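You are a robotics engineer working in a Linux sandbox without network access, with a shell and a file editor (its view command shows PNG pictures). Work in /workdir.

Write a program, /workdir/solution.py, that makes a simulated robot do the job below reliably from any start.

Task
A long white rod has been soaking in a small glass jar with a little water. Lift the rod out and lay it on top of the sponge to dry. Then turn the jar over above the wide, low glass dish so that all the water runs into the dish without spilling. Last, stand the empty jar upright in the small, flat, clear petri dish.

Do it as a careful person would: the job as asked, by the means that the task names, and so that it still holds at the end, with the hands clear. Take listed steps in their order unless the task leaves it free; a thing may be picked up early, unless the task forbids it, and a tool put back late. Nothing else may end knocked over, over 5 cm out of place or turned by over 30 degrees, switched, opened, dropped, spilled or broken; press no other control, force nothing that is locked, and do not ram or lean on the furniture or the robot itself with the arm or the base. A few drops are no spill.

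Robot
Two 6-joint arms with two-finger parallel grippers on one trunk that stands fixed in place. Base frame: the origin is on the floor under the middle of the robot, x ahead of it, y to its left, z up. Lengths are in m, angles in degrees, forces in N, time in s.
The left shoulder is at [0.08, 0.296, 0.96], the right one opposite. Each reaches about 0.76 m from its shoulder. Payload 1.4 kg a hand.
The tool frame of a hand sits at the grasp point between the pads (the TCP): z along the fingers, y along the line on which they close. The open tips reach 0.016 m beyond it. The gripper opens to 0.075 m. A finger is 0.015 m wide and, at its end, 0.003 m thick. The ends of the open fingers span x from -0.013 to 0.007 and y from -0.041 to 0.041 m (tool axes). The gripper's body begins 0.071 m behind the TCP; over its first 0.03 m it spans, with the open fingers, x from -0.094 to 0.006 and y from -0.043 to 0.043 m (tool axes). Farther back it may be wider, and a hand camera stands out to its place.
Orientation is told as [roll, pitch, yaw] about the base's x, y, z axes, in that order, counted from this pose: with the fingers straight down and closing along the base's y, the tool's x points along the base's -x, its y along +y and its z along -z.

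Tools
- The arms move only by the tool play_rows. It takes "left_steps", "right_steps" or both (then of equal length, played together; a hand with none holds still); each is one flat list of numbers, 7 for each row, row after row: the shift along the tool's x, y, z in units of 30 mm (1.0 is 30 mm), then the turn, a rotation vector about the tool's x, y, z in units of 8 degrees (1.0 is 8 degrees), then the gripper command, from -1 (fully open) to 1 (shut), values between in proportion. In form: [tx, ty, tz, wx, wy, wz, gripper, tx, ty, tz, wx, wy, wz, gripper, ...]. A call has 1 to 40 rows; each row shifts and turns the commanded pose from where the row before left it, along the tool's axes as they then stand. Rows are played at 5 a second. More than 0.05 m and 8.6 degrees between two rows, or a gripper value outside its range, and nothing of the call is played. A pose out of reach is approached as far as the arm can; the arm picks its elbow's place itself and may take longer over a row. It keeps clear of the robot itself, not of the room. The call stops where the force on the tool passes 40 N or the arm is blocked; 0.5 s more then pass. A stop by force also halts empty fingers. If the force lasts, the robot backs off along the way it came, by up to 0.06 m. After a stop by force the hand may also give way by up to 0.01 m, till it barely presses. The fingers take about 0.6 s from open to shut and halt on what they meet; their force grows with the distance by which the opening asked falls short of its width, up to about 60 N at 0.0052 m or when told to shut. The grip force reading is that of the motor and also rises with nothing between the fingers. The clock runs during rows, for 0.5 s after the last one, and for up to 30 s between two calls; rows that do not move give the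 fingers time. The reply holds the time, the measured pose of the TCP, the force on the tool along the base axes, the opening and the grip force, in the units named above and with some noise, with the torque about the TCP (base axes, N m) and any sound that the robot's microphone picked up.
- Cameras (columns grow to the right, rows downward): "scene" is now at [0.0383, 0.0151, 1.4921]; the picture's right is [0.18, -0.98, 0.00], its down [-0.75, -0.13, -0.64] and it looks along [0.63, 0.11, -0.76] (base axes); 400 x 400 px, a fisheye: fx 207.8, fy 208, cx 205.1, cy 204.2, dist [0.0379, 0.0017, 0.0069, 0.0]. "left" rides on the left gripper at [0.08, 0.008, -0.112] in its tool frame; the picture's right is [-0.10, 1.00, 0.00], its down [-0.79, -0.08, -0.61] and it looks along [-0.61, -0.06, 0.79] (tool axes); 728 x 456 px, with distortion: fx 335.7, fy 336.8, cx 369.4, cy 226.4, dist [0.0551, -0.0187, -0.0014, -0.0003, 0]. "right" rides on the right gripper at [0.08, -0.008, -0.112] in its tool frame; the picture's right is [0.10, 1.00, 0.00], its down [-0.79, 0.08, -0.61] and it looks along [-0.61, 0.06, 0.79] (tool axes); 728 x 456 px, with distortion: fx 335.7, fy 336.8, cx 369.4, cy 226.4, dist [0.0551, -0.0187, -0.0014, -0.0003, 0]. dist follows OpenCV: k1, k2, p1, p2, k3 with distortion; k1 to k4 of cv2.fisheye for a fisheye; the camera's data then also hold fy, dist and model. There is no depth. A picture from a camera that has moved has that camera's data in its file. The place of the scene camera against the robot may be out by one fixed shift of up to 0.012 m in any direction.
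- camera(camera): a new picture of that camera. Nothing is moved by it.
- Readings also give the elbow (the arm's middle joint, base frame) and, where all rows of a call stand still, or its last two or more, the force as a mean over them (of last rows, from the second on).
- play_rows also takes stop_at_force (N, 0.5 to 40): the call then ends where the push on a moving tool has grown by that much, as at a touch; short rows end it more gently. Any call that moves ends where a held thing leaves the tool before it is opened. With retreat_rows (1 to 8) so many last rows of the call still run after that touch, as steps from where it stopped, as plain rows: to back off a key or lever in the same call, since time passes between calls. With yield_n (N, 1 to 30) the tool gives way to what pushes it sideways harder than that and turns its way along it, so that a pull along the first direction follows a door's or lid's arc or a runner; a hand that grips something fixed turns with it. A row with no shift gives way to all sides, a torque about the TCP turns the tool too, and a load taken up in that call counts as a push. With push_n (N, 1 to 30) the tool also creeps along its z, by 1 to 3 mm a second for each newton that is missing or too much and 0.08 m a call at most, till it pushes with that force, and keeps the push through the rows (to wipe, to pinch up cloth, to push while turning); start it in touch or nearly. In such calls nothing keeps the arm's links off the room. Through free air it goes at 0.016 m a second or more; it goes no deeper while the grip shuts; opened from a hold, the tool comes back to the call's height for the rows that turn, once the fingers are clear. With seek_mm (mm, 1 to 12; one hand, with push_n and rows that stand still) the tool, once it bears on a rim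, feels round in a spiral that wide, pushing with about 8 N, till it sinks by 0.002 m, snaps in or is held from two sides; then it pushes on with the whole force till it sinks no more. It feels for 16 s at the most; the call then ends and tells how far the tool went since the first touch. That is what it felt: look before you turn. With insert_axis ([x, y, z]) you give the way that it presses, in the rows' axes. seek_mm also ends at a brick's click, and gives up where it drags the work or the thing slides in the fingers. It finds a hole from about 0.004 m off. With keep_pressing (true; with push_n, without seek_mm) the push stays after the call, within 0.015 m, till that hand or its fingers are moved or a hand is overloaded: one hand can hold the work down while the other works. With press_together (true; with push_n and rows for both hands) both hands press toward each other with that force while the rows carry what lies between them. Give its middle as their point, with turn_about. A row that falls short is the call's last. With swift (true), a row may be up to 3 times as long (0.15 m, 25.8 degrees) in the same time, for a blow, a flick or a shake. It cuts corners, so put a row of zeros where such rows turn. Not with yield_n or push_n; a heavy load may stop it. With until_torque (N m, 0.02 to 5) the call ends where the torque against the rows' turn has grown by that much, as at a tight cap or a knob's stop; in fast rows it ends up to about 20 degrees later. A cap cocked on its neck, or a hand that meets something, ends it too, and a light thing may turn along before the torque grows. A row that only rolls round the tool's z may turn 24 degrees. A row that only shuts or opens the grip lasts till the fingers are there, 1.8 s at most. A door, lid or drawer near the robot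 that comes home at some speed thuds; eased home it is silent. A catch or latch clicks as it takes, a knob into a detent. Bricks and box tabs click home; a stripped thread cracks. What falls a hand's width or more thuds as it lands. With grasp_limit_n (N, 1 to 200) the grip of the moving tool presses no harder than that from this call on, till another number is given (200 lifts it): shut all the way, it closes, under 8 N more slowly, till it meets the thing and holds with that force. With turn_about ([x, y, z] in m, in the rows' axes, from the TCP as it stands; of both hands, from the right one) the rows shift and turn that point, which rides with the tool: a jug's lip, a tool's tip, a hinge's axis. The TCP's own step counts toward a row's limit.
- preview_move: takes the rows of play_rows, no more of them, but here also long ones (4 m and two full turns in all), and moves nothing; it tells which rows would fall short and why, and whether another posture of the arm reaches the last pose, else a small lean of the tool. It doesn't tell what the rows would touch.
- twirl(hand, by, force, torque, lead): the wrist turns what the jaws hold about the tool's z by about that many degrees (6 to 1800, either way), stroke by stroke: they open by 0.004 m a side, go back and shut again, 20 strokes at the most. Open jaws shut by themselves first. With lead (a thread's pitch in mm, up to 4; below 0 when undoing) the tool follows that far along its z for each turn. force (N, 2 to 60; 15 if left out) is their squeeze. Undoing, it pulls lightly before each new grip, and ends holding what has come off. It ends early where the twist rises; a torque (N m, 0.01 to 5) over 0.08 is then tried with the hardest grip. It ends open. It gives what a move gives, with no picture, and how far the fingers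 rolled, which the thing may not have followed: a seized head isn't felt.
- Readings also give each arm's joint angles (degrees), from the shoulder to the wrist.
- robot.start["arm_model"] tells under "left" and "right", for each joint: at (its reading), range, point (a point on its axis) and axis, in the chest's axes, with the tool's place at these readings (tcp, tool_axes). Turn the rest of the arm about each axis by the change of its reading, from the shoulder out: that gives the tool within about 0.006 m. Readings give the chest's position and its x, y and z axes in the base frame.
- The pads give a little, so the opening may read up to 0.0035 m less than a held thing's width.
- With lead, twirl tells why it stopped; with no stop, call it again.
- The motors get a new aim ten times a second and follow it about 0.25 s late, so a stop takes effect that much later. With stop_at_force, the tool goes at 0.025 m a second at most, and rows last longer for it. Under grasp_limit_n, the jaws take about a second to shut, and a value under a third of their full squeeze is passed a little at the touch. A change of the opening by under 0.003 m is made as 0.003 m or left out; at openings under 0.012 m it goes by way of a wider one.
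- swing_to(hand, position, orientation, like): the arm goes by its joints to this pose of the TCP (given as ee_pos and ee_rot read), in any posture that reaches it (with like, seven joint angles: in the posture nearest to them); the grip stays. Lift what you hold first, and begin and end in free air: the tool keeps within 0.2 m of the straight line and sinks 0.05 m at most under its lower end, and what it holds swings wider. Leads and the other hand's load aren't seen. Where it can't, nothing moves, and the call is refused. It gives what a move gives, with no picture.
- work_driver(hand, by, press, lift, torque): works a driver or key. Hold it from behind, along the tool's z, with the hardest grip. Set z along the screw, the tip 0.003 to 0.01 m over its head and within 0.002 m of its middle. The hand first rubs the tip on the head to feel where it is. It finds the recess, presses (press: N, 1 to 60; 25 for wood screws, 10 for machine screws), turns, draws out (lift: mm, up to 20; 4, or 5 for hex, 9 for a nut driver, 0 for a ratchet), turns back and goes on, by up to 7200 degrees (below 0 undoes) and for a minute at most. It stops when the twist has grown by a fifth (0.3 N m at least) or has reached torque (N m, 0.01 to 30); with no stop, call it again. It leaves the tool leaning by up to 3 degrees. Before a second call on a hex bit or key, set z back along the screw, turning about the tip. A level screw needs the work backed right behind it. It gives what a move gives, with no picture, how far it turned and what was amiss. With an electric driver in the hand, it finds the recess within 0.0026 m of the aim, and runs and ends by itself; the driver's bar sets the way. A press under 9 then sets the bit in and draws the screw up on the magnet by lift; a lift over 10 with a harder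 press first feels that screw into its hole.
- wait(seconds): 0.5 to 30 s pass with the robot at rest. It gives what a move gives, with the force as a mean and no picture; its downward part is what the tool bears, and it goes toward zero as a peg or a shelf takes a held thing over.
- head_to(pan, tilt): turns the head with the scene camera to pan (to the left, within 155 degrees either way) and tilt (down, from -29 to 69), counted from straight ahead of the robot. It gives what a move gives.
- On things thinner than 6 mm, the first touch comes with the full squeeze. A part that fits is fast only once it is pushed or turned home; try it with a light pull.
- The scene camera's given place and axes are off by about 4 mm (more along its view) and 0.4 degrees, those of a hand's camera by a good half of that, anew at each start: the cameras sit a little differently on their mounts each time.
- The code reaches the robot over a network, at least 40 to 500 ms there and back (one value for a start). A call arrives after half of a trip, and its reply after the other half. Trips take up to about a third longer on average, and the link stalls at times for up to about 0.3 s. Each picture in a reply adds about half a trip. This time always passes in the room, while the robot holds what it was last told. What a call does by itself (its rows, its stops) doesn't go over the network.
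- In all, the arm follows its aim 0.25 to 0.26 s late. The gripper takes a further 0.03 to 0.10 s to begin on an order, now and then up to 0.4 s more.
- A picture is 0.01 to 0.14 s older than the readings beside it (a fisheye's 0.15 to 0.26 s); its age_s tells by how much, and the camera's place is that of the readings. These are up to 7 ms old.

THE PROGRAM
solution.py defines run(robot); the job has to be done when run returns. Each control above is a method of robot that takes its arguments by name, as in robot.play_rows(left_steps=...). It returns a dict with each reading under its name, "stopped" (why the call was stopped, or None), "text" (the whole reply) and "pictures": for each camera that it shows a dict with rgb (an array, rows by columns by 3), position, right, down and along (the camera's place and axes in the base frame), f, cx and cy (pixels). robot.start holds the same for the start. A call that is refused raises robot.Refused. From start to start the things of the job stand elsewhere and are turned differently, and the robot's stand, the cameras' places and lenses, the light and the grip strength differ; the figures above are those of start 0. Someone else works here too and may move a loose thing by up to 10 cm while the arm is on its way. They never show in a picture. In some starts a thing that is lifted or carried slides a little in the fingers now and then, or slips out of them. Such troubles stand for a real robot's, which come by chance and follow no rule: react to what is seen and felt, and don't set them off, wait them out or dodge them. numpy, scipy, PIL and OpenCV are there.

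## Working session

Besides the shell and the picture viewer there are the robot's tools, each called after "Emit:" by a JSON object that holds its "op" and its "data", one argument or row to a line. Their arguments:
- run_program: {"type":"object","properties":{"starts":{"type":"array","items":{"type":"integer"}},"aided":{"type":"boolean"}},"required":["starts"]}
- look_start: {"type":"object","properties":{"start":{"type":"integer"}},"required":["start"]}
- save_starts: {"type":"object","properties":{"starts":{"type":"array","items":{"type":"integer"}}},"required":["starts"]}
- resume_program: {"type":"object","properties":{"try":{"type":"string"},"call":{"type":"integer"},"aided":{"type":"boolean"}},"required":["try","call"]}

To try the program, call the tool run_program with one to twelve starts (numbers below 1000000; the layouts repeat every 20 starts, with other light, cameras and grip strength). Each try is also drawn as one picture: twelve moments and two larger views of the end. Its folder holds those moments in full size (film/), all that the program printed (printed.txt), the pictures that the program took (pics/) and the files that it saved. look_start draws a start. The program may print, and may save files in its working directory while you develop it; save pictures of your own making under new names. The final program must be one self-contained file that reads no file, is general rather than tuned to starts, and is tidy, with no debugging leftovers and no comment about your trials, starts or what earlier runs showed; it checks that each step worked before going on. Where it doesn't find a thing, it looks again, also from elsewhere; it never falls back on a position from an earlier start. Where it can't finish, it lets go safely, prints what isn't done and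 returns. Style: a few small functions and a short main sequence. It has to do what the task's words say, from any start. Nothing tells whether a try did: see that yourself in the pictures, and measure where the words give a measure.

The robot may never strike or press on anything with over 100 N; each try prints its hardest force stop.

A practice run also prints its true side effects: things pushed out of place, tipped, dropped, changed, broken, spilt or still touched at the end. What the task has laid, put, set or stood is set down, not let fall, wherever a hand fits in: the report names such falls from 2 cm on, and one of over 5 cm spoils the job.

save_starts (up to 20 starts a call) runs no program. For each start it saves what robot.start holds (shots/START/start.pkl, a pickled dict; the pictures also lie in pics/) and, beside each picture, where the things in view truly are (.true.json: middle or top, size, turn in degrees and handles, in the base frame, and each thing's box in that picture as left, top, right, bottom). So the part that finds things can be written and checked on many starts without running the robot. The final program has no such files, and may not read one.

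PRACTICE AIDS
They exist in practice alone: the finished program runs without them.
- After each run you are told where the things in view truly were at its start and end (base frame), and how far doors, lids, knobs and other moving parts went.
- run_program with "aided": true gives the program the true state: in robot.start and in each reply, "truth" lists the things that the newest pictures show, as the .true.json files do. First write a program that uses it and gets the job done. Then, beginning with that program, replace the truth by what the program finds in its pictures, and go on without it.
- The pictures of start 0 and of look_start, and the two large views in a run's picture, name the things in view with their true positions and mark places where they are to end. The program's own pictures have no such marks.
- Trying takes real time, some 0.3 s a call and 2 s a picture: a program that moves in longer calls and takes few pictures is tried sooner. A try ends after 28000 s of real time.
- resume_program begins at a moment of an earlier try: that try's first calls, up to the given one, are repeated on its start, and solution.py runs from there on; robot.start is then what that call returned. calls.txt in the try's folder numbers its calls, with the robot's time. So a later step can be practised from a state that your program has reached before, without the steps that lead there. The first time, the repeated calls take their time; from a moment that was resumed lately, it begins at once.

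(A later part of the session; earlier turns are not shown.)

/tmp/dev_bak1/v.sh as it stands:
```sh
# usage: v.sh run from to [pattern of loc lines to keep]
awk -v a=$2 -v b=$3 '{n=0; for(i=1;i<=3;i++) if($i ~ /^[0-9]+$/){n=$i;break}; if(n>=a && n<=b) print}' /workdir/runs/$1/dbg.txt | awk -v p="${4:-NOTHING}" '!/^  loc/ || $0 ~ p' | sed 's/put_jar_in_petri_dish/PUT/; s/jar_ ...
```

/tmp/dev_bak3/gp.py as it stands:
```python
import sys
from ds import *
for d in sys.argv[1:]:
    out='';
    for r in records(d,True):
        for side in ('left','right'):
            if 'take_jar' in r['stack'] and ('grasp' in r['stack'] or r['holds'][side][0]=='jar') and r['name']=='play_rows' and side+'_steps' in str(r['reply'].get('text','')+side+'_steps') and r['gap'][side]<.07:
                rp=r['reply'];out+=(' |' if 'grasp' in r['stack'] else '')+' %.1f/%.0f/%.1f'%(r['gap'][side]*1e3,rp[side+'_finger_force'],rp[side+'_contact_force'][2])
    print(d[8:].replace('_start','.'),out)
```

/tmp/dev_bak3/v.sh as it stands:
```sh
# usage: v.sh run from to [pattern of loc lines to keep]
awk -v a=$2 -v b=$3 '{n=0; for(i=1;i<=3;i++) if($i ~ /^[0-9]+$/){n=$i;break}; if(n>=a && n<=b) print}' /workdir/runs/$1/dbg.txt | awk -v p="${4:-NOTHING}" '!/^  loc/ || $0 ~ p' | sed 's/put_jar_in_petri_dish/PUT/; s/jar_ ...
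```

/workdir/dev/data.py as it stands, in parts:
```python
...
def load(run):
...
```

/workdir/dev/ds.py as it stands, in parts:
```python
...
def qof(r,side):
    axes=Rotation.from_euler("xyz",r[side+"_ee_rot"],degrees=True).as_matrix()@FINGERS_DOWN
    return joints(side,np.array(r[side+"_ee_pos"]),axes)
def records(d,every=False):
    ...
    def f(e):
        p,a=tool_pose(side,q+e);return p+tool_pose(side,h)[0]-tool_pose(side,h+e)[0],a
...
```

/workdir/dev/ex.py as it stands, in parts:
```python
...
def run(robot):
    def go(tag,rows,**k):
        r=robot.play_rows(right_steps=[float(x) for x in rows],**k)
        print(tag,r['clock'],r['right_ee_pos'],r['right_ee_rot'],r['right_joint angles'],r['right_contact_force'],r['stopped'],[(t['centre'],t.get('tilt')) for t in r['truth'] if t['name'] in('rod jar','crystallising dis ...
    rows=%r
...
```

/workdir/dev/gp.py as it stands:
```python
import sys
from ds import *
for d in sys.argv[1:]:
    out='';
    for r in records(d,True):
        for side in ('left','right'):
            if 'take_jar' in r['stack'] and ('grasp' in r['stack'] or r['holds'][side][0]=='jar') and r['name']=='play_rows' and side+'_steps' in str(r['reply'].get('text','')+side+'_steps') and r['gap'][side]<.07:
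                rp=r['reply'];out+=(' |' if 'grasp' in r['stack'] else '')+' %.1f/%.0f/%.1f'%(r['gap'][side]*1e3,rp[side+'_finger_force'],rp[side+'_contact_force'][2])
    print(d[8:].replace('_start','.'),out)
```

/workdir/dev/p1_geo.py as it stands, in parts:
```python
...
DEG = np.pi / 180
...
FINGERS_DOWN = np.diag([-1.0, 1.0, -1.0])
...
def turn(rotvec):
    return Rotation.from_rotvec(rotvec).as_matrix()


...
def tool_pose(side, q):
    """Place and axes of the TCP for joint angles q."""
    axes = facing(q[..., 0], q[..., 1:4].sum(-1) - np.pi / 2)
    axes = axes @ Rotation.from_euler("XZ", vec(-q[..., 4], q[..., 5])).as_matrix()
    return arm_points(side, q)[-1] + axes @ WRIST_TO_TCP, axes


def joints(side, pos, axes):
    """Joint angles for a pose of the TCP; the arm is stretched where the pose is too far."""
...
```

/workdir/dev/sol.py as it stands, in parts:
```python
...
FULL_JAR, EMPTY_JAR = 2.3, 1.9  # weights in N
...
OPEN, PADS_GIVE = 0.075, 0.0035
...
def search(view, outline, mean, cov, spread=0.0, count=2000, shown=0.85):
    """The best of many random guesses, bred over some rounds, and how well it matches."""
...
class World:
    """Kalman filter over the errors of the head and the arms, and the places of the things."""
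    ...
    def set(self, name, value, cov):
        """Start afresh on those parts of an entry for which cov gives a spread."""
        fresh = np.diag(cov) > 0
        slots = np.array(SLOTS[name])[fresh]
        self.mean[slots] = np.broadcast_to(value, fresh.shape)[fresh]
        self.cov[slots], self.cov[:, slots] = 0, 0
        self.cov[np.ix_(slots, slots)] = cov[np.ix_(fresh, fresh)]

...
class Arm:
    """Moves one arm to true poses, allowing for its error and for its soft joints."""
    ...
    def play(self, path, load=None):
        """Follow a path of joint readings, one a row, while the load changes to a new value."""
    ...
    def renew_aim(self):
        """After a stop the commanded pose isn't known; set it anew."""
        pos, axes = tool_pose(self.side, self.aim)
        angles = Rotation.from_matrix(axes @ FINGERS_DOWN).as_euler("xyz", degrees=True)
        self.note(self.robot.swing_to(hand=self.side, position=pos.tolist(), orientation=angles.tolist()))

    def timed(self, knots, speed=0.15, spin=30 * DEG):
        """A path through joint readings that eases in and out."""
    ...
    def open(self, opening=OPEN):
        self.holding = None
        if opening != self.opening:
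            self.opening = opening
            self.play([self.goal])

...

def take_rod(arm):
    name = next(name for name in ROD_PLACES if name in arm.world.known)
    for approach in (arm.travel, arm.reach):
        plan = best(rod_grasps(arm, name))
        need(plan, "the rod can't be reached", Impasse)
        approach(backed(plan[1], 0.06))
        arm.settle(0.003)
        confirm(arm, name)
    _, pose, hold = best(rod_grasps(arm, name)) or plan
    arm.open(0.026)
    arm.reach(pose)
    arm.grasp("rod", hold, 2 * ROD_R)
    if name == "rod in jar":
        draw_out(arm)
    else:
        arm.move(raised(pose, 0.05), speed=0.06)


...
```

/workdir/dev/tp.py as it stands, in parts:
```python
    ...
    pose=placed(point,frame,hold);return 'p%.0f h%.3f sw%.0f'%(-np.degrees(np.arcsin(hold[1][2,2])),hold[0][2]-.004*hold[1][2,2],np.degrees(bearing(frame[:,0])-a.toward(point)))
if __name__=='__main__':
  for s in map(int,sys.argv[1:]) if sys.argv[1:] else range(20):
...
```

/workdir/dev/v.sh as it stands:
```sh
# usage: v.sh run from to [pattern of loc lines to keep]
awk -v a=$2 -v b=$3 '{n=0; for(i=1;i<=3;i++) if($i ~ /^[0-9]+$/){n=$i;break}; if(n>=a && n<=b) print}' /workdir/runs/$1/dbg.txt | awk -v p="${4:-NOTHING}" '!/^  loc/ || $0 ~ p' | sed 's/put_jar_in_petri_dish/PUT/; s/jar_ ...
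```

Emit:
{"op": "run_program", "data": {
  "starts": [26,2,5,11,3,17,22,14],
  "aided": true
}}

```text
start 26: the program ran to its end; ended at 707 s after 276 calls; force stops 0; side effects: none; picture: runs/041_start26/film.png
truly, at the start (base frame, m): white stirring rod middle [0.651, -0.099, 0.98], turned -45.0 degrees; sponge middle [0.503, -0.075, 0.896]; rod jar middle [0.636, -0.085, 0.935], turned -45.0 degrees; crystallising dish middle [0.562, 0.109, 0.922], turned -45.0 degrees; petri dish middle [0.549, -0.258, 0.887], turned 30.0 degrees; lab wipes box middle [0.545, 0.398, 1.051], turned -56.0 degrees; masking tape roll middle [0.771, -0.326, 0.904], turned -45.0 degrees; grey spray bottle middle [0.607, 0.573, 1.035], turned -55.0 degrees
truly, at the end (base frame, m): white stirring rod middle [0.507, -0.081, 0.916], turned 50.0 degrees; sponge middle [0.503, -0.075, 0.896]; rod jar middle [0.543, -0.26, 0.939], turned -53.0 degrees; crystallising dish middle [0.562, 0.109, 0.922], turned -45.0 degrees; petri dish middle [0.549, -0.258, 0.887], turned 30.0 degrees; lab wipes box middle [0.545, 0.398, 1.051], turned -56.0 degrees; grey spray bottle middle [0.607, 0.573, 1.035], turned -55.0 degrees
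truly, parts that move: grey spray bottle trigger turns from 0 (shut) to 20 (open) degrees: -0 at the start, -0 to -0 on the way, -0 at the end
trouble at 67 the jar has slid in the fingers
trouble at 103 the jar has slid in the fingers
trouble at 124 the jar has slid in the fingers
trouble at 185 the jar didn't get down to the petri dish's floor
trouble at 225 the right arm stopped: the jar slipped out

start 2: the program ran to its end; ended at 398 s after 135 calls; force stops 0; side effects: none; picture: runs/041_start2/film.png
truly, at the start (base frame, m): white stirring rod middle [0.651, -0.029, 0.98], turned -45.0 degrees; sponge middle [0.583, -0.146, 0.896]; rod jar middle [0.636, -0.014, 0.935], turned -45.0 degrees; crystallising dish middle [0.583, 0.156, 0.922], turned -42.0 degrees; petri dish middle [0.728, -0.108, 0.887], turned 132.0 degrees; lab wipes box middle [0.545, 0.468, 1.051], turned -56.0 degrees; masking tape roll middle [0.771, -0.255, 0.904], turned -45.0 degrees
truly, at the end (base frame, m): white stirring rod middle [0.585, -0.15, 0.916], turned 29.0 degrees; sponge middle [0.583, -0.146, 0.896]; rod jar middle [0.735, -0.114, 0.939], turned -46.0 degrees; crystallising dish middle [0.583, 0.156, 0.922], turned -42.0 degrees; petri dish middle [0.734, -0.108, 0.887], turned 133.0 degrees; lab wipes box middle [0.545, 0.468, 1.051], turned -56.0 degrees

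start 5: the program ran to its end; ended at 1968 s after 841 calls; force stops 0; side effects: rod jar tipped; spilled 48 ml or g; something was spilt; picture: runs/041_start5/film.png
truly, at the start (base frame, m): white stirring rod middle [0.651, -0.029, 0.98], turned -45.0 degrees; sponge middle [0.515, -0.084, 0.896]; rod jar middle [0.636, -0.014, 0.935], turned -45.0 degrees; crystallising dish middle [0.602, 0.195, 0.922], turned -37.0 degrees; petri dish middle [0.632, -0.16, 0.887], turned -132.0 degrees; lab wipes box middle [0.545, 0.468, 1.051], turned -56.0 degrees; masking tape roll middle [0.771, -0.255, 0.904], turned -45.0 degrees
truly, at the end (base frame, m): white stirring rod middle [0.513, -0.083, 0.916], turned -170.0 degrees; sponge middle [0.515, -0.084, 0.896]; rod jar middle [0.727, -0.009, 0.912], turned -84.0 degrees; crystallising dish middle [0.602, 0.195, 0.922], turned -37.0 degrees; petri dish middle [0.632, -0.16, 0.887], turned -132.0 degrees; lab wipes box middle [0.545, 0.468, 1.051], turned -56.0 degrees
trouble at 65 the right arm stopped: the jar slipped out
trouble at 111 the jar wasn't found
trouble at 165 the jar wasn't found
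trouble at 219 the jar wasn't found
trouble at 282 the jar wasn't found
trouble at 345 the jar wasn't found
trouble at 408 the jar wasn't found
trouble at 471 the jar wasn't found
trouble at 534 the jar wasn't found
trouble at 597 the jar wasn't found
trouble at 660 the jar wasn't found
trouble at 714 the jar wasn't found
trouble at 777 the jar wasn't found
trouble at 840 the jar wasn't found
trouble at 840 it didn't hold
Not done: empty the jar into the wide dish; stand the jar in the petri dish; see that the rod still lies on the sponge (it didn't hold).

start 11: the program ran to its end; ended at 451 s after 173 calls; force stops 0; side effects: none; picture: runs/041_start11/film.png
truly, at the start (base frame, m): white stirring rod middle [0.651, -0.029, 0.98], turned -45.0 degrees; sponge middle [0.483, -0.002, 0.896]; rod jar middle [0.636, -0.014, 0.935], turned -45.0 degrees; crystallising dish middle [0.592, 0.175, 0.922], turned -39.0 degrees; petri dish middle [0.589, -0.235, 0.887], turned 117.0 degrees; lab wipes box middle [0.545, 0.468, 1.051], turned -56.0 degrees; masking tape roll middle [0.771, -0.255, 0.904], turned -45.0 degrees
truly, at the end (base frame, m): white stirring rod middle [0.485, -0.004, 0.916], turned 60.0 degrees; sponge middle [0.483, -0.002, 0.896]; rod jar middle [0.588, -0.237, 0.939], turned -66.0 degrees; crystallising dish middle [0.592, 0.175, 0.922], turned -39.0 degrees; petri dish middle [0.589, -0.236, 0.887], turned 116.0 degrees; lab wipes box middle [0.545, 0.468, 1.051], turned -56.0 degrees
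trouble at 62 the right arm stopped: the jar slipped out
trouble at 107 the jar didn't get down to the petri dish's floor

start 3: the program ran to its end; ended at 1821 s after 655 calls; force stops 0; side effects: rod jar tipped; rod jar was dropped, not set down; picture: runs/041_start3/film.png
truly, at the start (base frame, m): white stirring rod middle [0.686, 0.007, 0.98], turned -45.0 degrees; sponge middle [0.584, -0.048, 0.896]; rod jar middle [0.672, 0.021, 0.935], turned -45.0 degrees; crystallising dish middle [0.658, 0.223, 0.922], turned 50.0 degrees; petri dish middle [0.627, -0.176, 0.887], turned 38.0 degrees; lab wipes box middle [0.581, 0.504, 1.051], turned -56.0 degrees; masking tape roll middle [0.806, -0.22, 0.904], turned -45.0 degrees
truly, at the end (base frame, m): white stirring rod middle [0.589, -0.052, 0.916], turned 49.0 degrees; sponge middle [0.584, -0.048, 0.896]; rod jar middle [0.584, 0.115, 0.913], turned 64.0 degrees; crystallising dish middle [0.658, 0.224, 0.922], turned 50.0 degrees; petri dish middle [0.627, -0.176, 0.887], turned 38.0 degrees; lab wipes box middle [0.581, 0.504, 1.051], turned -56.0 degrees
trouble at 54 the jar can't be taken to its next place
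trouble at 135 the jar wasn't found
trouble at 165 the jar wasn't found
trouble at 204 the jar wasn't found
trouble at 234 the jar wasn't found
trouble at 264 the jar wasn't found
trouble at 294 the jar wasn't found
trouble at 324 the jar wasn't found
trouble at 354 the jar wasn't found
trouble at 402 the jar wasn't found
trouble at 441 the jar wasn't found
trouble at 480 the jar wasn't found
trouble at 519 the jar wasn't found
trouble at 567 the jar wasn't found
trouble at 606 the jar wasn't found
trouble at 654 the jar wasn't found
trouble at 654 the jar wasn't found
Not done: stand the jar in the petri dish; see that the rod still lies on the sponge (the jar wasn't found).

start 17: the program ran to its end; ended at 313 s after 108 calls; force stops 0; side effects: none; picture: runs/041_start17/film.png
truly, at the start (base frame, m): white stirring rod middle [0.651, 0.042, 0.98], turned -45.0 degrees; sponge middle [0.535, -0.008, 0.896]; rod jar middle [0.636, 0.057, 0.935], turned -45.0 degrees; crystallising dish middle [0.562, 0.251, 0.922], turned -45.0 degrees; petri dish middle [0.574, -0.164, 0.887], turned 51.0 degrees; lab wipes box middle [0.545, 0.539, 1.051], turned -56.0 degrees; masking tape roll middle [0.771, -0.184, 0.904], turned -45.0 degrees; yellow spray bottle middle [0.715, -0.571, 1.06], turned -10.0 degrees
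truly, at the end (base frame, m): white stirring rod middle [0.537, -0.015, 0.916], turned 39.0 degrees; sponge middle [0.535, -0.008, 0.896]; rod jar middle [0.573, -0.161, 0.939], turned -64.0 degrees; crystallising dish middle [0.562, 0.251, 0.922], turned -45.0 degrees; petri dish middle [0.576, -0.165, 0.887], turned 51.0 degrees; lab wipes box middle [0.545, 0.539, 1.051], turned -56.0 degrees
trouble at 56 the jar can't be taken to its next place

start 22: the program ran to its end; ended at 378 s after 134 calls; force stops 0; side effects: none; picture: runs/041_start22/film.png
truly, at the start (base frame, m): white stirring rod middle [0.651, -0.029, 0.98], turned -45.0 degrees; sponge middle [0.583, -0.146, 0.896]; rod jar middle [0.636, -0.014, 0.935], turned -45.0 degrees; crystallising dish middle [0.583, 0.156, 0.922], turned -42.0 degrees; petri dish middle [0.728, -0.108, 0.887], turned 132.0 degrees; lab wipes box middle [0.545, 0.468, 1.051], turned -56.0 degrees; masking tape roll middle [0.771, -0.255, 0.904], turned -45.0 degrees
truly, at the end (base frame, m): white stirring rod middle [0.584, -0.152, 0.916], turned 29.0 degrees; sponge middle [0.583, -0.146, 0.896]; rod jar middle [0.731, -0.109, 0.939], turned -56.0 degrees; crystallising dish middle [0.583, 0.156, 0.922], turned -42.0 degrees; petri dish middle [0.73, -0.107, 0.887], turned 132.0 degrees; lab wipes box middle [0.545, 0.468, 1.051], turned -56.0 degrees

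start 14: the program ran to its end; ended at 1112 s after 365 calls; force stops 0; side effects: rod jar tipped; spilled 52 ml or g; something was spilt; picture: runs/041_start14/film.png
truly, at the start (base frame, m): white stirring rod middle [0.651, -0.029, 0.98], turned -45.0 degrees; sponge middle [0.501, 0.026, 0.896]; rod jar middle [0.636, -0.014, 0.935], turned -45.0 degrees; crystallising dish middle [0.593, 0.185, 0.922], turned 134.0 degrees; petri dish middle [0.555, -0.17, 0.887], turned 35.0 degrees; lab wipes box middle [0.545, 0.468, 1.051], turned -56.0 degrees; masking tape roll middle [0.771, -0.255, 0.904], turned -45.0 degrees
truly, at the end (base frame, m): white stirring rod middle [0.5, 0.03, 0.916], turned 41.0 degrees; sponge middle [0.502, 0.024, 0.896]; rod jar middle [0.679, 0.052, 0.912], turned -38.0 degrees; crystallising dish middle [0.593, 0.185, 0.922], turned 134.0 degrees; petri dish middle [0.555, -0.17, 0.887], turned 35.0 degrees; lab wipes box middle [0.545, 0.468, 1.051], turned -56.0 degrees
truly, parts that move: yellow spray bottle trigger turns from 0 (shut) to 20 (open) degrees: -0 at the start, -0 to -0 on the way, -0 at the end
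trouble at 72 the right arm stopped: the jar slipped out
trouble at 106 the jar wasn't found
trouble at 124 the jar wasn't found
trouble at 142 the jar wasn't found
trouble at 160 the jar wasn't found
trouble at 178 the jar wasn't found
trouble at 211 the jar wasn't found
trouble at 235 the jar wasn't found
trouble at 253 the jar wasn't found
trouble at 271 the jar wasn't found
trouble at 295 the jar wasn't found
trouble at 313 the jar wasn't found
trouble at 331 the jar wasn't found
trouble at 364 the jar wasn't found
trouble at 364 it didn't hold
Not done: empty the jar into the wide dish; stand the jar in the petri dish; see that the rod still lies on the sponge (it didn't hold).
```

```bash
cd /workdir/dev; echo == 5; sh v.sh 041_start5 54 68 "zzzz"; echo == 14; sh v.sh 041_start14 54 75 "zzzz"; echo == 3; sh v.sh 041_start3 66 112 "zzzz"
```

```text
== 5
 settle 57 0 left [-0.4 -0.4 1.5] q [28. 38. 65. 21. -2. 1.]
 settle 59 0 left [-0. -0.7 2. ] q [28. 40. 63. 22. -2. 1.]
 settle 60 0 left [0.6 0. 0.3] q [28. 50. 52. 23. -2. 1.]
== 62 156.9 empty_jar>take_jar>lift_jar
 ~ 62 rod jar [0.638, -0.014, 0.935] tilt 0
 ~ 63 rod jar [0.631, -0.018, 0.987] tilt 0
== 64 162.7 empty_jar>pour
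 ~ 64 rod jar [0.727, -0.007, 0.912] tilt 90
 ! 64 stopped in row 6 (right hand): the held thing left the tool; the commanded pose is now the measured one
 ~ 65 rod jar [0.727, -0.009, 0.912] tilt 91
TROUBLE 65 the right arm stopped: the jar slipped out
== 66 166.3 empty_jar>take_jar>find>spot
== 14
== 56 143.1 empty_jar>take_jar>find>spot><genexpr>
== 59 152.1 empty_jar>take_jar
 settle 59 1 left [-0.8 0.3 0.3] q [26. 27. 84. 10. 1. -1.]
 settle 62 1 left [ 1. -0.2 0.8] q [27. 34. 77. 9. -0. -0.]
 settle 63 0 left [ 1. -0.2 0.8] q [27. 34. 77. 9. -0. -0.]
 settle 65 1 left [-0.7 -1. 0.5] q [27. 35. 77. 9. -0. -0.]
 settle 67 0 left [ 0.7 0.1 -2.4] q [27. 46. 64. 10. -0. -0.]
== 69 188.7 empty_jar>take_jar>lift_jar
 ~ 70 rod jar [0.635, -0.015, 0.996] tilt 0
== 71 195.0 empty_jar>pour
 ~ 71 rod jar [0.68, 0.052, 0.912] tilt 91
 ! 71 stopped in row 5 (right hand): the held thing left the tool; the commanded pose is now the measured one
TROUBLE 72 the right arm stopped: the jar slipped out
== 73 198.2 empty_jar>take_jar>find>spot
== 3
== 66 185.1 empty_jar>take_jar>lift_jar
 ~ 67 rod jar [0.664, 0.021, 0.975] tilt 1
== 68 191.3 empty_jar>pour
 ~ 68 rod jar [0.618, 0.21, 1.111] tilt 3
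 ~ 70 rod jar [0.68, 0.158, 1.06] tilt 45
 settle 70 0 left [ 0.5 1.9 -10.4] q [-11. 30. 75. 2. 3. -51.]
 ~ 72 rod jar [0.684, 0.165, 1.057] tilt 99
 ~ 73 rod jar [0.681, 0.188, 1.103] tilt 121
 ~ 75 rod jar [0.662, 0.203, 1.063] tilt 4
== 76 228.7 empty_jar>let_go>put_jar_by>hover
 ~ 76 rod jar [0.657, 0.025, 0.983] tilt 2
 ~ 77 rod jar [0.658, 0.025, 1.002] tilt 1
 settle 76 1 left [-0.5 0.6 -2.3] q [-25. 56. 29. 35. 1. -1.]
 ~ 78 rod jar [0.659, 0.025, 1.006] tilt 0
 gauge 78 [0.59] None hold [-0.1 1.9 62.8] pitch 35.6 roll 0.2 jar at [0.667 0.021 1.006] tilt 1.4
== 79 238.5 empty_jar>let_go>put_jar_by>set_down>set_down>lower>lower
 ~ 79 rod jar [0.656, 0.026, 0.997] tilt 1
 ~ 80 rod jar [0.657, 0.026, 1.008] tilt 0
 lower 78 78.6 [[-9, 0, 2], [-6, 0, 20]]
== 81 244.8 empty_jar>let_go>put_jar_by>set_down>set_down
 ~ 81 rod jar [0.652, 0.028, 1.002] tilt 2
 ~ 82 rod jar [0.646, 0.031, 0.994] tilt 4
 stands 82 63.4
== 83 251.1 empty_jar>let_go>put_jar_by>release_jar
 ~ 83 rod jar [0.584, 0.115, 0.913] tilt 90
== 85 256.6 IS_IN>find>spot><genexpr>
== 100 291.9 IS_IN>find>spot
== 109 318.6 IS_IN>find>spot><genexpr>
```

```bash
cd /workdir/dev; python3 gp.py ../runs/041* 2>&1 | cut -c1-330; cat ds.py
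```

```text
041.11  | 62.5/55/-1.2 62.5/54/-2.4 0.0/41/-0.5 | 62.5/54/2.1 62.5/54/-2.0 62.5/54/-3.7 | 62.5/54/1.7 62.5/54/-0.6 62.5/55/-3.6
041.14  | 62.5/54/1.3 62.5/53/-1.6 62.5/53/-1.9
041.17  | 65.0/51/-0.4 65.0/51/-2.2 65.0/51/-4.1
041.2  | 62.4/56/1.1 62.4/56/-2.7 62.4/56/-2.8 | 63.4/56/0.8 63.4/56/-2.8 63.4/56/-4.0
041.22  | 62.4/56/0.8 62.4/57/-3.3 62.4/56/-4.8 | 62.4/56/1.2 62.4/56/-3.3 62.4/56/-3.3
041.26  | 63.1/58/-0.2 63.1/58/-2.0 63.1/58/-0.8 | 62.3/58/-0.2 62.3/58/-1.5 61.9/58/0.4 61.9/58/0.4 61.9/58/-0.7 61.9/58/-1.7 | 62.7/58/-0.6 62.7/58/-0.6 62.7/58/-2.1 | 62.3/58/-0.6 62.3/58/-3.0 62.3/58/-0.6 | 62.3/58/0.2 62.3/57/-2.5 0.0/42/1.4 | 65.0/58/-0.6 65.0/58/-3.0 65.0/58/0.7
041.3  | 65.1/56/-0.7 65.1/56/-2.0 65.1/56/0.2
041.5  | 62.6/51/0.4 62.6/51/-1.1 62.6/51/-5.9
"""records: one per picture of the logged runs (new program)"""
import pickle,glob,re,numpy as np,sol
from sol import *
NM={'sponge':'sponge','jar':'rod jar','dish':'crystallising dish','petri dish':'petri dish','rod':'white stirring rod'}
def qof(r,side):
    axes=Rotation.from_euler("xyz",r[side+"_ee_rot"],degrees=True).as_matrix()@FINGERS_DOWN
    return joints(side,np.array(r[side+"_ee_pos"]),axes)
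def records(d,every=False):
    st,L=pickle.load(open(d+'/log.pkl','rb'))
    q={};gap={};T={}
    def note(r):
        for side in ('left','right'):
            if side+'_ee_pos' in r: q[side]=qof(r,side);gap[side]=r[side+'_finger_gap']
        for t in r.get('truth',[]):
            for k,n in NM.items():
                if t['name']==n: T[k]=t
    note(st);home=dict(q)
    for i,e in enumerate(L):
        note(e['reply'])
        if e['name']=='camera' or every:
            c=e['args'].get('camera'); nxt=L[min(i+1,len(L)-1)]
            yield dict(home=home,run=d,n=e['n'],name=e['name'],cam=c,pic=e['reply']['pictures'][c] if c else None,q=q.get(c),qs=dict(q),gap=dict(gap),stack=e['stack'],mean=e['mean'],cov=e['cov'],mean2=nxt['mean'],cov2=nxt['cov'],known=e['known'],known2=nxt['known'],holds=e['holds'],holds2=nxt['holds'],T=dict(T),reply=e['reply'])
def world(r,after=False):
    w=World();assert len(r['mean'])>=36;w.mean[:]=r['mean2' if after else 'mean'][:36];w.cov[:]=r['cov2' if after else 'cov'][:36,:36];w.known=set(r['known2' if after else 'known']);return w
def draw(v,outline,g,im=None,col=(255,0,0),scale=1):
    im=np.ascontiguousarray(v.lens['rgb'] if im is None else im).copy()
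    if im.shape[0]==v.lens['rgb'].shape[0] and scale>1: im=cv2.resize(im,None,fx=scale,fy=scale,interpolation=cv2.INTER_CUBIC)
    for u in v.trace(outline,g[None])[0][0]:
        if np.isfinite(u).all() and abs(u).max()<1e4: cv2.circle(im,(int(round((u[0]+.5)*scale-.5)),int(round((u[1]+.5)*scale-.5))),1,col,-1)
    return im
def up(v,im): return im if v.name=='scene' else im[::-1,::-1]

def carrier(r,side=None):
    side=side or r['cam'];q=r['qs'][side];h=r['home'][side]
    def f(e):
        p,a=tool_pose(side,q+e);return p+tool_pose(side,h)[0]-tool_pose(side,h+e)[0],a
    return f
def view(r):
    if r['cam']=='scene': return View('scene',r['pic'],partial(nudged,(np.array(r['pic']['position']),np.eye(3))))
    return View(r['cam'],r['pic'],carrier(r))
```

```bash
cd /workdir/dev; cat > so.py <<'E'
"""every loss of the jar: how high the hand was above its grasp, how fast it went sideways, how the jar ended"""
import sys,os
from ds import *
for d in sys.argv[1:]:
    if not os.path.exists(d+'/log.pkl'): continue
    try: R=list(records(d,True))
    except Exception as e: continue
    for i,r in enumerate(R):
        m=re.search(r'stopped in row (\d+) \((\w+) hand\): the held thing left',r['reply']['text'])
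        if not m: continue
        side=m[2];g=max(j for j in range(i) if 'grasp' in R[j]['stack'])
        p=lambda j:np.array(R[j]['reply'][side+'_ee_pos'])
        T0=R[g]['T'].get('jar');T1=R[min(i+2,len(R)-1)]['T'].get('jar')
        print(d[8:].replace('_start','.'),r['n'],[s for s in r['stack'] if s in('lift_jar','pour','hover','take_jar','take_rod','lay_rod')][:1],'row',m[1],'hand from',((p(i-1)-p(g))*1e3).round(),'to',((p(i)-p(g))*1e3).round(),'t %.1f..%.1f'%(R[i-1]['reply']['clock']-R[g]['reply']['clock'],r['reply']['clock']-R[g]['reply']['clock']),T0 and (np.subtract(T1['centre'],T0['centre'])*1e3).round(),T1 and T1.get('tilt'))
E
python3 so.py ../runs/0[2-4]* 2>&1 | cut -c1-200
```

```text
029.2 116 [] row 5 hand from [ 1.  0. 22.] to [-30. -46. 109.] t 6.4..8.8 [ 6. -3.  0.] 0
032.2 135 [] row 9 hand from [-0.  0. 18.] to [-63. -99. 221.] t 6.6..9.4 [ 244.  874. -902.] 90
037.26 65 ['take_jar'] row 10 hand from [-0. -1.  1.] to [ 8.  2. 83.] t 2.6..5.6 [0. 5. 0.] 0
040.11 62 ['lift_jar'] row 10 hand from [1. 0. 1.] to [ 5.  4. 74.] t 2.6..5.2 [11.  4.  0.] 0
040.22 123 ['lift_jar'] row 7 hand from [1. 0. 1.] to [ 5.  2. 60.] t 2.8..4.9 [-2. -2.  0.] 0
040.26 61 ['lift_jar'] row 13 hand from [ 0. -1.  1.] to [ 6.  3. 65.] t 2.6..6.4 [1. 0. 0.] 0
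040.26 108 ['hover'] row 6 hand from [ 2.  1. 56.] to [-16.  -7. 139.] t 5.9..8.1 [-18.  -4.   0.] 0
041.11 61 ['lift_jar'] row 11 hand from [0. 0. 1.] to [ 6.  3. 74.] t 2.6..5.3 [8. 4. 0.] 0
041.14 71 ['pour'] row 5 hand from [-2.  0. 62.] to [-28.  21. 140.] t 6.3..8.5 [ 43.  67. -23.] 91
041.26 224 ['lift_jar'] row 11 hand from [ 0. -0.  1.] to [ 7.  4. 78.] t 2.6..5.7 [15.  5.  0.] 0
041.5 64 ['pour'] row 6 hand from [ 1.  0. 56.] to [-35. -18. 145.] t 5.8..8.6 [ 90.   6. -23.] 91
```

```bash
cd /workdir/dev; cat > jq.py <<'E'
import sys
from ds import *
np.set_printoptions(precision=1,suppress=True,linewidth=170)
d,a,b,side=sys.argv[1],int(sys.argv[2]),int(sys.argv[3]),sys.argv[4]
for r in records('../runs/'+d,True):
    if a<=r['n']<=b: print(r['n'],r['name'],[s for s in r['stack'] if s not in('play','call','m')][:2],np.degrees(r['qs'][side]),np.array(r['reply'].get(side+'_ee_pos',[0]))*1e3,r['reply'].get(side+'_contact_force'),r['T']['jar']['centre'])
E
python3 jq.py 041_start3 75 84 left | cut -c1-220
cat > sk.py <<'E'
"""sinks in set_down's probes"""
import sys
from ds import *
for d in sys.argv[1:]:
    R=list(records(d,True));out=''
    for i,r in enumerate(R):
        if 'set_down' in r['stack'] and 'bear' in r['stack'] and 'lower' not in r['stack']:
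            side=[s for s in('left','right') if r['holds'][s][0]=='jar']
            if not side: continue
            z=lambda j:R[j]['reply'][side[0]+'_ee_pos'][2]*1e3
            out+=' %.0f(%.0f>%.0f)'%(z(i-1)-z(i),R[i-1]['T']['jar']['centre'][2]*1e3-935,r['T']['jar']['centre'][2]*1e3-935)
    print(d[8:].replace('_start','.'),out)
E
python3 sk.py ../runs/039* ../runs/040* ../runs/041*
```

```text
75 play_rows ['move', 'pour'] [-9.7 33.1 58.9 24.1  1.7 -1.8] [ 659.4  201.8 1087.5] [1.3, -0.6, -0.5] [0.662, 0.203, 1.063]
76 play_rows ['travel', 'hover'] [-25.4  57.9  28.2  35.9   0.1  -1.2] [ 660.1   14.8 1012.3] [12.8, -5.8, 0.3] [0.657, 0.025, 0.983]
77 play_rows ['settle', '_s'] [-25.5  55.8  29.4  34.9   0.6  -1.4] [ 659.1   15.4 1029.3] [-9.4, 4.7, -7.0] [0.658, 0.025, 1.002]
78 camera ['view', 'gauge_jar'] [-25.5  55.8  29.4  34.9   0.6  -1.4] [0.] None [0.659, 0.025, 1.006]
79 play_rows ['move', 'lower'] [-25.3  56.9  27.6  36.5   0.5  -1. ] [ 659.2   16.9 1025.7] [7.0, -3.2, -0.8] [0.656, 0.026, 0.997]
80 play_rows ['move', 'lower'] [-25.3  57.6  24.7  37.1   0.6  -1.1] [ 661.6   16.  1036.8] [-3.8, 1.7, -2.1] [0.657, 0.026, 1.008]
81 play_rows ['move', 'set_down'] [-25.3  55.4  29.2  37.1   0.5  -1. ] [ 653.9   19.7 1029.3] [-0.4, -0.4, -3.5] [0.652, 0.028, 1.002]
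82 play_rows ['bear', 'set_down'] [-25.3  56.2  28.1  39.6   0.5  -1. ] [ 649.5   21.6 1020.7] [5.8, -3.6, 0.7] [0.646, 0.031, 0.994]
83 play_rows ['open', 'release_jar'] [-25.4  54.9  27.9  37.5   0.6  -1. ] [ 653.3   18.6 1043.1] [-12.6, 5.4, -4.7] [0.584, 0.115, 0.913]
84 play_rows ['move', 'release_jar'] [-25.4  33.9  54.7  34.5   0.5  -1. ] [ 591.3   48.6 1077.2] [3.8, -1.6, 2.0] [0.584, 0.115, 0.913]
039.10  1(4>4)
039.11  1(14>14)
039.12  1(13>13)
039.13  5(9>4)
039.14  1(14>14)
039.15  11(15>5) -4(5>8) 1(4>4)
039.16  4(7>4)
039.18  1(5>5)
039.19  3(7>4)
039.22  1(1>0) 1(4>4)
039.8  6(10>5)
039.9  4(8>4)
040.11  1(1>0) 1(6>6) 1(1>1) 1(6>6) 4(4>0) 4(8>4)
040.12  1(4>4)
040.14  4(7>4) 2(0>0) 1(5>5)
040.18  1(1>0) 7(11>5)
040.22  2(2>1) 1(5>5)
040.26  1(0>0)
041.11  1(4>4) 4(3>0) 5(9>4)
041.14 
041.17  1(5>5)
041.2  3(2>0) 1(4>4)
041.22  4(3>0) 2(4>4)
041.26  1(0>0) 2(1>1) 5(5>1) 1(5>5) 7(6>0) 9(14>6)
041.3  9(67>59)
041.5 
```

```bash
cd /workdir/dev; cat > aim.py <<'E'
"""commanded joint aims (rebuilt from the rows) against where the joints got, near full stretch"""
import sys
from ds import *
np.set_printoptions(precision=1,suppress=True,linewidth=170)
def aims(d):
    st,L=pickle.load(open(d+'/log.pkl','rb'))
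    P={s:tool_pose(s,qof(st,s)) for s in('left','right')}
    for e in L:
        for s in('left','right'):
            if e['name']=='swing_to' and e['args']['hand']==s:
                P[s]=np.array(e['args']['position']),Rotation.from_euler('xyz',e['args']['orientation'],degrees=True).as_matrix()@FINGERS_DOWN
            if e['name']=='play_rows' and s+'_steps' in e['args']:
                p,a=P[s];lo=9
                for row in np.reshape(e['args'][s+'_steps'],(-1,7)):
                    p=p+a@row[:3]*.03;a=a@turn(row[3:6]*8*DEG);lo=min(lo,joints(s,p,a)[2])
                P[s]=p,a
                yield e,s,joints(s,p,a),qof(e['reply'],s),lo,(np.array(e['reply'][s+'_ee_pos'])-p)*1e3
if __name__=='__main__':
  for d in sys.argv[1:]:
    for e,s,qa,q,lo,dp in aims(d):
        if qa[2]<36*DEG and not e['reply']['stopped']: print(d[8:].replace('_start','.'),e['n'],s[0],[x for x in e['stack'] if x not in('play','call','m','move','_s')][0],'aim',np.degrees(qa[1:4]),'got',np.degrees(q[1:4]),e['reply'][s+'_joint angles'][3],'dz %.0f'%dp[2],'F %.0f'%np.linalg.norm(e['reply'][s+'_contact_force']))
E
python3 aim.py ../runs/041_start3 ../runs/041_start2 ../runs/041_start17 ../runs/041_start22 ../runs/037_start3 | cut -c1-140 | head -70
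```

```text
041.3 12 r travel aim [37.  31.9 68.5] got [36.8 31.7 68.6] 31.4 dz 2 F 7
041.3 38 r lay_rod aim [48.  32.4 75.7] got [48.8 32.  76. ] 32.2 dz -6 F 4
041.3 67 l lift_jar aim [57.3 27.2 31. ] got [58.8 29.3 32.9] 29.6 dz -39 F 11
041.3 76 l travel aim [55.5 27.4 33.5] got [57.9 28.2 35.9] 28.2 dz -42 F 14
041.3 77 l settle aim [54.7 27.3 33.3] got [55.8 29.4 34.9] 29.6 dz -34 F 13
041.3 79 l lower aim [55.4 27.3 34.2] got [56.9 27.6 36.5] 27.3 dz -27 F 8
041.3 80 l lower aim [56.1 27.3 33.5] got [57.6 24.7 37.1] 25.6 dz -10 F 5
041.3 81 l set_down aim [54.2 27.3 35.5] got [55.4 29.2 37.1] 29.6 dz -33 F 4
041.3 82 l bear aim [55.1 27.9 37.6] got [56.2 28.1 39.6] 28.1 dz -20 F 7
041.3 83 l open aim [55.1 27.9 37.6] got [54.9 27.9 37.5] 28.2 dz 3 F 14
041.3 85 l travel aim [32.6 35.1 67.8] got [32.4 35.8 67.4] 35.8 dz -2 F 6
041.3 100 l travel aim [31.3 35.8 72.8] got [30.8 36.6 72.1] 36.7 dz 0 F 1
041.3 115 l travel aim [26.  33.9 72.1] got [26.  34.5 71.9] 34.4 dz -3 F 6
041.3 124 l travel aim [33.4 30.4 68.8] got [33.8 29.4 69.1] 29.9 dz 2 F 1
041.3 127 l travel aim [30.6 34.8 66.2] got [30.5 34.8 66.4] 35.2 dz 1 F 3
041.3 154 l travel aim [27.1 32.  73.1] got [26.9 32.9 72.7] 32.8 dz -2 F 6
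041.3 166 l travel aim [32.5 35.1 67.7] got [32.7 33.8 68.7] 33.9 dz 3 F 7
041.3 178 l travel aim [32.1 33.9 73.8] got [32.8 32.1 75.1] 32.2 dz 2 F 6
041.3 193 l travel aim [26.  33.7 72.5] got [25.8 33.4 72.8] 33.1 dz 3 F 6
041.3 205 l travel aim [32.7 34.8 67.9] got [33.4 33.2 68.9] 33.2 dz 1 F 4
041.3 223 l travel aim [25.6 34.4 72. ] got [25.9 34.9 72.1] 35.2 dz -5 F 7
041.3 235 l travel aim [32.4 35.3 67.7] got [32.2 35.3 67.8] 35.2 dz 2 F 1
041.3 253 l travel aim [25.9 34.  72.3] got [25.7 34.1 72.5] 34.3 dz 0 F 5
041.3 265 l travel aim [32.4 35.3 67.7] got [32.4 34.5 68.2] 34.7 dz 3 F 8
041.3 283 l travel aim [25.7 34.4 72. ] got [25.3 35.3 71.7] 35.5 dz -2 F 2
041.3 295 l travel aim [32.3 35.4 67.6] got [31.3 37.1 66.9] 37.0 dz -0 F 2
041.3 313 l travel aim [25.7 34.3 72.2] got [25.1 35.9 71.3] 35.8 dz -3 F 1
041.3 325 l travel aim [32.1 35.7 67.5] got [31.7 36.8 67.1] 37.0 dz -2 F 6
041.3 343 l travel aim [25.4 34.9 71.8] got [24.9 35.9 71.5] 36.0 dz -2 F 5
041.3 367 l travel aim [31.6 34.7 73.5] got [31.3 36.4 73. ] 36.5 dz -6 F 5
041.3 382 l travel aim [27.2 31.7 73.3] got [26.2 33.9 72.4] 33.6 dz -3 F 2
041.3 394 l travel aim [32.5 31.6 67.7] got [31.6 33.4 66.9] 33.3 dz -1 F 8
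041.3 415 l travel aim [31.8 34.4 73.6] got [32.2 34.3 74. ] 34.5 dz -3 F 4
041.3 430 l travel aim [25.8 34.  72.4] got [25.2 35.1 71.8] 35.1 dz -0 F 2
041.3 442 l travel aim [32.3 35.5 67.7] got [31.6 36.5 67.2] 36.8 dz 0 F 4
041.3 454 l travel aim [31.9 34.2 73.7] got [31.3 35.  73.5] 35.2 dz 1 F 7
041.3 469 l travel aim [27.3 31.4 73.5] got [26.8 33.  72.8] 32.9 dz -4 F 4
041.3 481 l travel aim [32.6 34.9 67.9] got [32.4 34.6 68.2] 34.7 dz 2 F 7
041.3 493 l travel aim [32.  34.  73.8] got [31.3 35.4 73.3] 35.1 dz -1 F 6
041.3 505 l travel aim [30.6 35.7 63.8] got [30.9 36.5 63.4] 36.5 dz -6 F 2
041.3 520 l travel aim [32.2 35.4 67.7] got [32.2 34.8 68.4] 35.0 dz 2 F 1
041.3 532 l travel aim [31.9 34.2 73.7] got [31.7 35.4 73.1] 34.9 dz -4 F 5
041.3 547 l travel aim [26.7 32.4 73.1] got [26.3 32.9 72.9] 32.8 dz 1 F 6
041.3 556 l travel aim [30.3 35.5 66.7] got [29.6 37.7 65.3] 37.9 dz -4 F 1
041.3 562 l travel aim [27.3 30.3 76.3] got [26.7 31.1 76. ] 31.4 dz 1 F 8
041.3 580 l travel aim [32.  34.  73.7] got [31.8 35.1 73.2] 34.8 dz -3 F 4
041.3 595 l travel aim [25.7 34.1 72.4] got [25.2 35.6 71.9] 35.6 dz -4 F 1
041.3 607 l travel aim [32.3 35.3 67.7] got [31.7 36.2 67.4] 36.0 dz 1 F 7
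041.3 619 l travel aim [31.8 34.3 73.7] got [31.4 35.3 73.2] 35.2 dz -1 F 1
041.3 631 l travel aim [31.  35.  64.2] got [31.1 34.6 64.3] 34.6 dz 2 F 6
041.3 649 l travel aim [24.2 35.2 74.4] got [24.1 35.1 74.7] 35.4 dz 1 F 3
041.2 12 r travel aim [33.3 34.9 73.7] got [34.1 33.5 74.6] 33.5 dz -1 F 2
041.2 37 r lay_rod aim [49.9 27.9 81.8] got [49.9 28.6 81.5] 28.9 dz -4 F 4
041.2 64 r lift_jar aim [56.2 27.8 37.8] got [57.5 28.9 39.8] 28.7 dz -29 F 3
041.2 72 r pour aim [46.2 35.  34.1] got [47.4 35.8 36. ] 35.6 dz -26 F 2
041.2 73 r travel aim [54.5 27.4 40.6] got [55.  28.5 42.2] 28.4 dz -18 F 7
041.2 75 r lower aim [54.9 27.4 43.6] got [55.5 30.  44.2] 30.1 dz -26 F 12
041.2 76 r lower aim [55.6 27.4 42.9] got [57.1 28.5 44.1] 28.7 dz -27 F 3
041.2 77 r lower aim [56.4 27.4 42.1] got [57.1 27.7 44. ] 27.9 dz -15 F 9
041.2 78 r lower aim [57.1 27.4 41.4] got [58.5 27.9 42.9] 27.8 dz -23 F 5
041.2 79 r lower aim [58.  27.4 40.5] got [59.  27.8 42.4] 27.9 dz -19 F 8
041.2 80 r lower aim [58.1 29.  38.9] got [59.5 28.5 41.3] 29.1 dz -19 F 5
041.2 81 r lower aim [56.9 32.9 36.1] got [58.1 34.5 37. ] 34.6 dz -27 F 4
041.2 112 r travel aim [59.7 27.1 22.6] got [60.  28.6 24.6] 29.1 dz -23 F 6
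041.2 114 r lower aim [60.7 27.1 21.8] got [60.5 30.5 22.3] 30.4 dz -25 F 4
041.2 115 r lower aim [61.5 27.1 21. ] got [61.4 29.8 21.9] 29.5 dz -22 F 2
041.2 116 r lower aim [62.4 27.1 20.2] got [62.7 29.5 21.3] 29.5 dz -27 F 5
041.2 118 r lower aim [63.1 27.1 19.4] got [63.5 28.8 21. ] 29.2 dz -23 F 1
041.2 119 r lower aim [63.6 27.7 18.4] got [63.4 30.9 19.2] 30.9 dz -27 F 4
041.2 120 r lower aim [62.7 30.7 16.2] got [63.2 32.9 16.9] 32.8 dz -26 F 2
```

```bash
cd /workdir/dev; cat > mkres.py <<'E'
"""mkres.py RUN CALL side file: a solution.py that takes up the logged state after that call and runs test(arm, arms) of the file"""
import sys,base64
from aim import *
run_,n,side,f=sys.argv[1],int(sys.argv[2]),sys.argv[3],sys.argv[4]
d='../runs/'+run_
st,L=pickle.load(open(d+'/log.pkl','rb'))
e=L[n]  # state noted after call n+1 is the state before its reply was used
A={s:qof(st,s) for s in('left','right')};Q=dict(A);G={'left':-1,'right':-1}
for x in L[:n]:
    for s in Q:
        if s+'_ee_pos' in x['reply']: Q[s]=qof(x['reply'],s)
for x,s,qa,q,lo,dp in aims(d):
    if x['n']<=n: A[s]=qa;G[s]=x['args'][s+'_steps'][-1]
keep={k:v for k,v in st.items() if k.startswith(('left_','right_'))}
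S=dict(mean=e['mean'].tolist(),cov=e['cov'].tolist(),known=list(e['known']),aim={s:A[s].tolist() for s in A},q={s:Q[s].tolist() for s in Q},grip=G,start=keep,holds={s:(h[0],h[1] and [x.tolist() for x in h[1]]) for s,h in e['holds'].items()})
open('../solution.py','w').write(open('sol.py').read()+open('dbg.py').read()+'\n_ST=%r\n'%S+open(f).read()+'''
def _run(robot):
    world=World();world.mean[:]=_ST['mean'];world.cov[:]=_ST['cov'];world.known=set(_ST['known'])
    now=robot.start;robot.start=_ST['start']
    arms=[Arm(robot,world,s) for s in (%r,%r)]
    arms[0].other,arms[1].other=arms[1],arms[0]
    for a in arms:
        a.q=a.goal=a.last_viewed=np.array(_ST['q'][a.side]);a.aim=np.array(_ST['aim'][a.side]);a.opening=(1-_ST['grip'][a.side])*OPEN/2
        a.holding,h=_ST['holds'][a.side];a.hold=h and tuple(np.array(x) for x in h);a.gap=a.first_gap=now.get(a.side+'_finger_gap',.075)
    test(arms[0],arms)
'''%(side,'left' if side=='right' else 'right'))
E
cat > t_el.py <<'E'
def test(arm, arms):
    arm.load = EMPTY_JAR
    for el in (36, 33, 31, 29.5, 28, 33, 28):
        q = np.radians([-25.4, 56 - (el - 28) / 2, el, 35 - (el - 28) / 2, 0.5, -1])
        arm.play(arm.timed([q], speed=0.1))
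        zs = []
        for k in range(5):
            r = arm.robot.play_rows(left_steps=[0, 0, 0, 0, 0, 0, 1])
            zs.append((round(r['left_ee_pos'][2] * 1e3), round(r['left_joint angles'][3]), round(float(np.linalg.norm(r['left_contact_force'])))))
        print(el, zs)
E
python3 mkres.py 041_start3 75 left t_el.py; python3 -c "import ast;ast.parse(open('../solution.py').read())"
```

```text
(no output)
```

Emit:
{"op": "resume_program", "data": {
  "try": "041_start3",
  "call": 75,
  "aided": true
}}

```text
start 3: the program ran to its end; ended at 283 s after 42 calls; force stops 0; side effects: rod jar is still touched; picture: runs/042_start3/film.png
truly, at the start (base frame, m): white stirring rod middle [0.686, 0.007, 0.98], turned -45.0 degrees; sponge middle [0.584, -0.048, 0.896]; rod jar middle [0.672, 0.021, 0.935], turned -45.0 degrees; crystallising dish middle [0.658, 0.223, 0.922], turned 50.0 degrees; petri dish middle [0.627, -0.176, 0.887], turned 38.0 degrees; lab wipes box middle [0.581, 0.504, 1.051], turned -56.0 degrees; masking tape roll middle [0.806, -0.22, 0.904], turned -45.0 degrees
truly, at the end (base frame, m): white stirring rod middle [0.589, -0.052, 0.916], turned 49.0 degrees; sponge middle [0.584, -0.048, 0.896]; rod jar middle [0.659, 0.025, 1.011], turned -46.0 degrees; crystallising dish middle [0.658, 0.223, 0.922], turned 50.0 degrees; petri dish middle [0.627, -0.176, 0.887], turned 38.0 degrees; masking tape roll middle [0.806, -0.22, 0.904], turned -45.0 degrees
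truly, parts that move: grey spray bottle trigger turns from 0 (shut) to 20 (open) degrees: -0 at the start, -0 to -0 on the way, -0 at the end
36 [(1037, 36, 4), (1037, 36, 5), (1037, 36, 3), (1037, 36, 4), (1037, 36, 5)]
33 [(1030, 32, 7), (1030, 32, 7), (1030, 32, 7), (1030, 32, 8), (1030, 32, 7)]
31 [(1033, 31, 5), (1033, 31, 6), (1033, 31, 7), (1033, 31, 6), (1033, 31, 5)]
29.5 [(1041, 30, 9), (1041, 30, 9), (1041, 30, 8), (1042, 30, 9), (1042, 29, 9)]
28 [(1032, 28, 10), (1032, 28, 10), (1032, 28, 11), (1032, 28, 9), (1032, 28, 9)]
33 [(1035, 33, 2), (1035, 33, 3), (1035, 33, 3), (1035, 33, 2), (1035, 33, 3)]
28 [(1039, 28, 4), (1039, 28, 4), (1039, 28, 4), (1039, 28, 3), (1039, 28, 3)]
```

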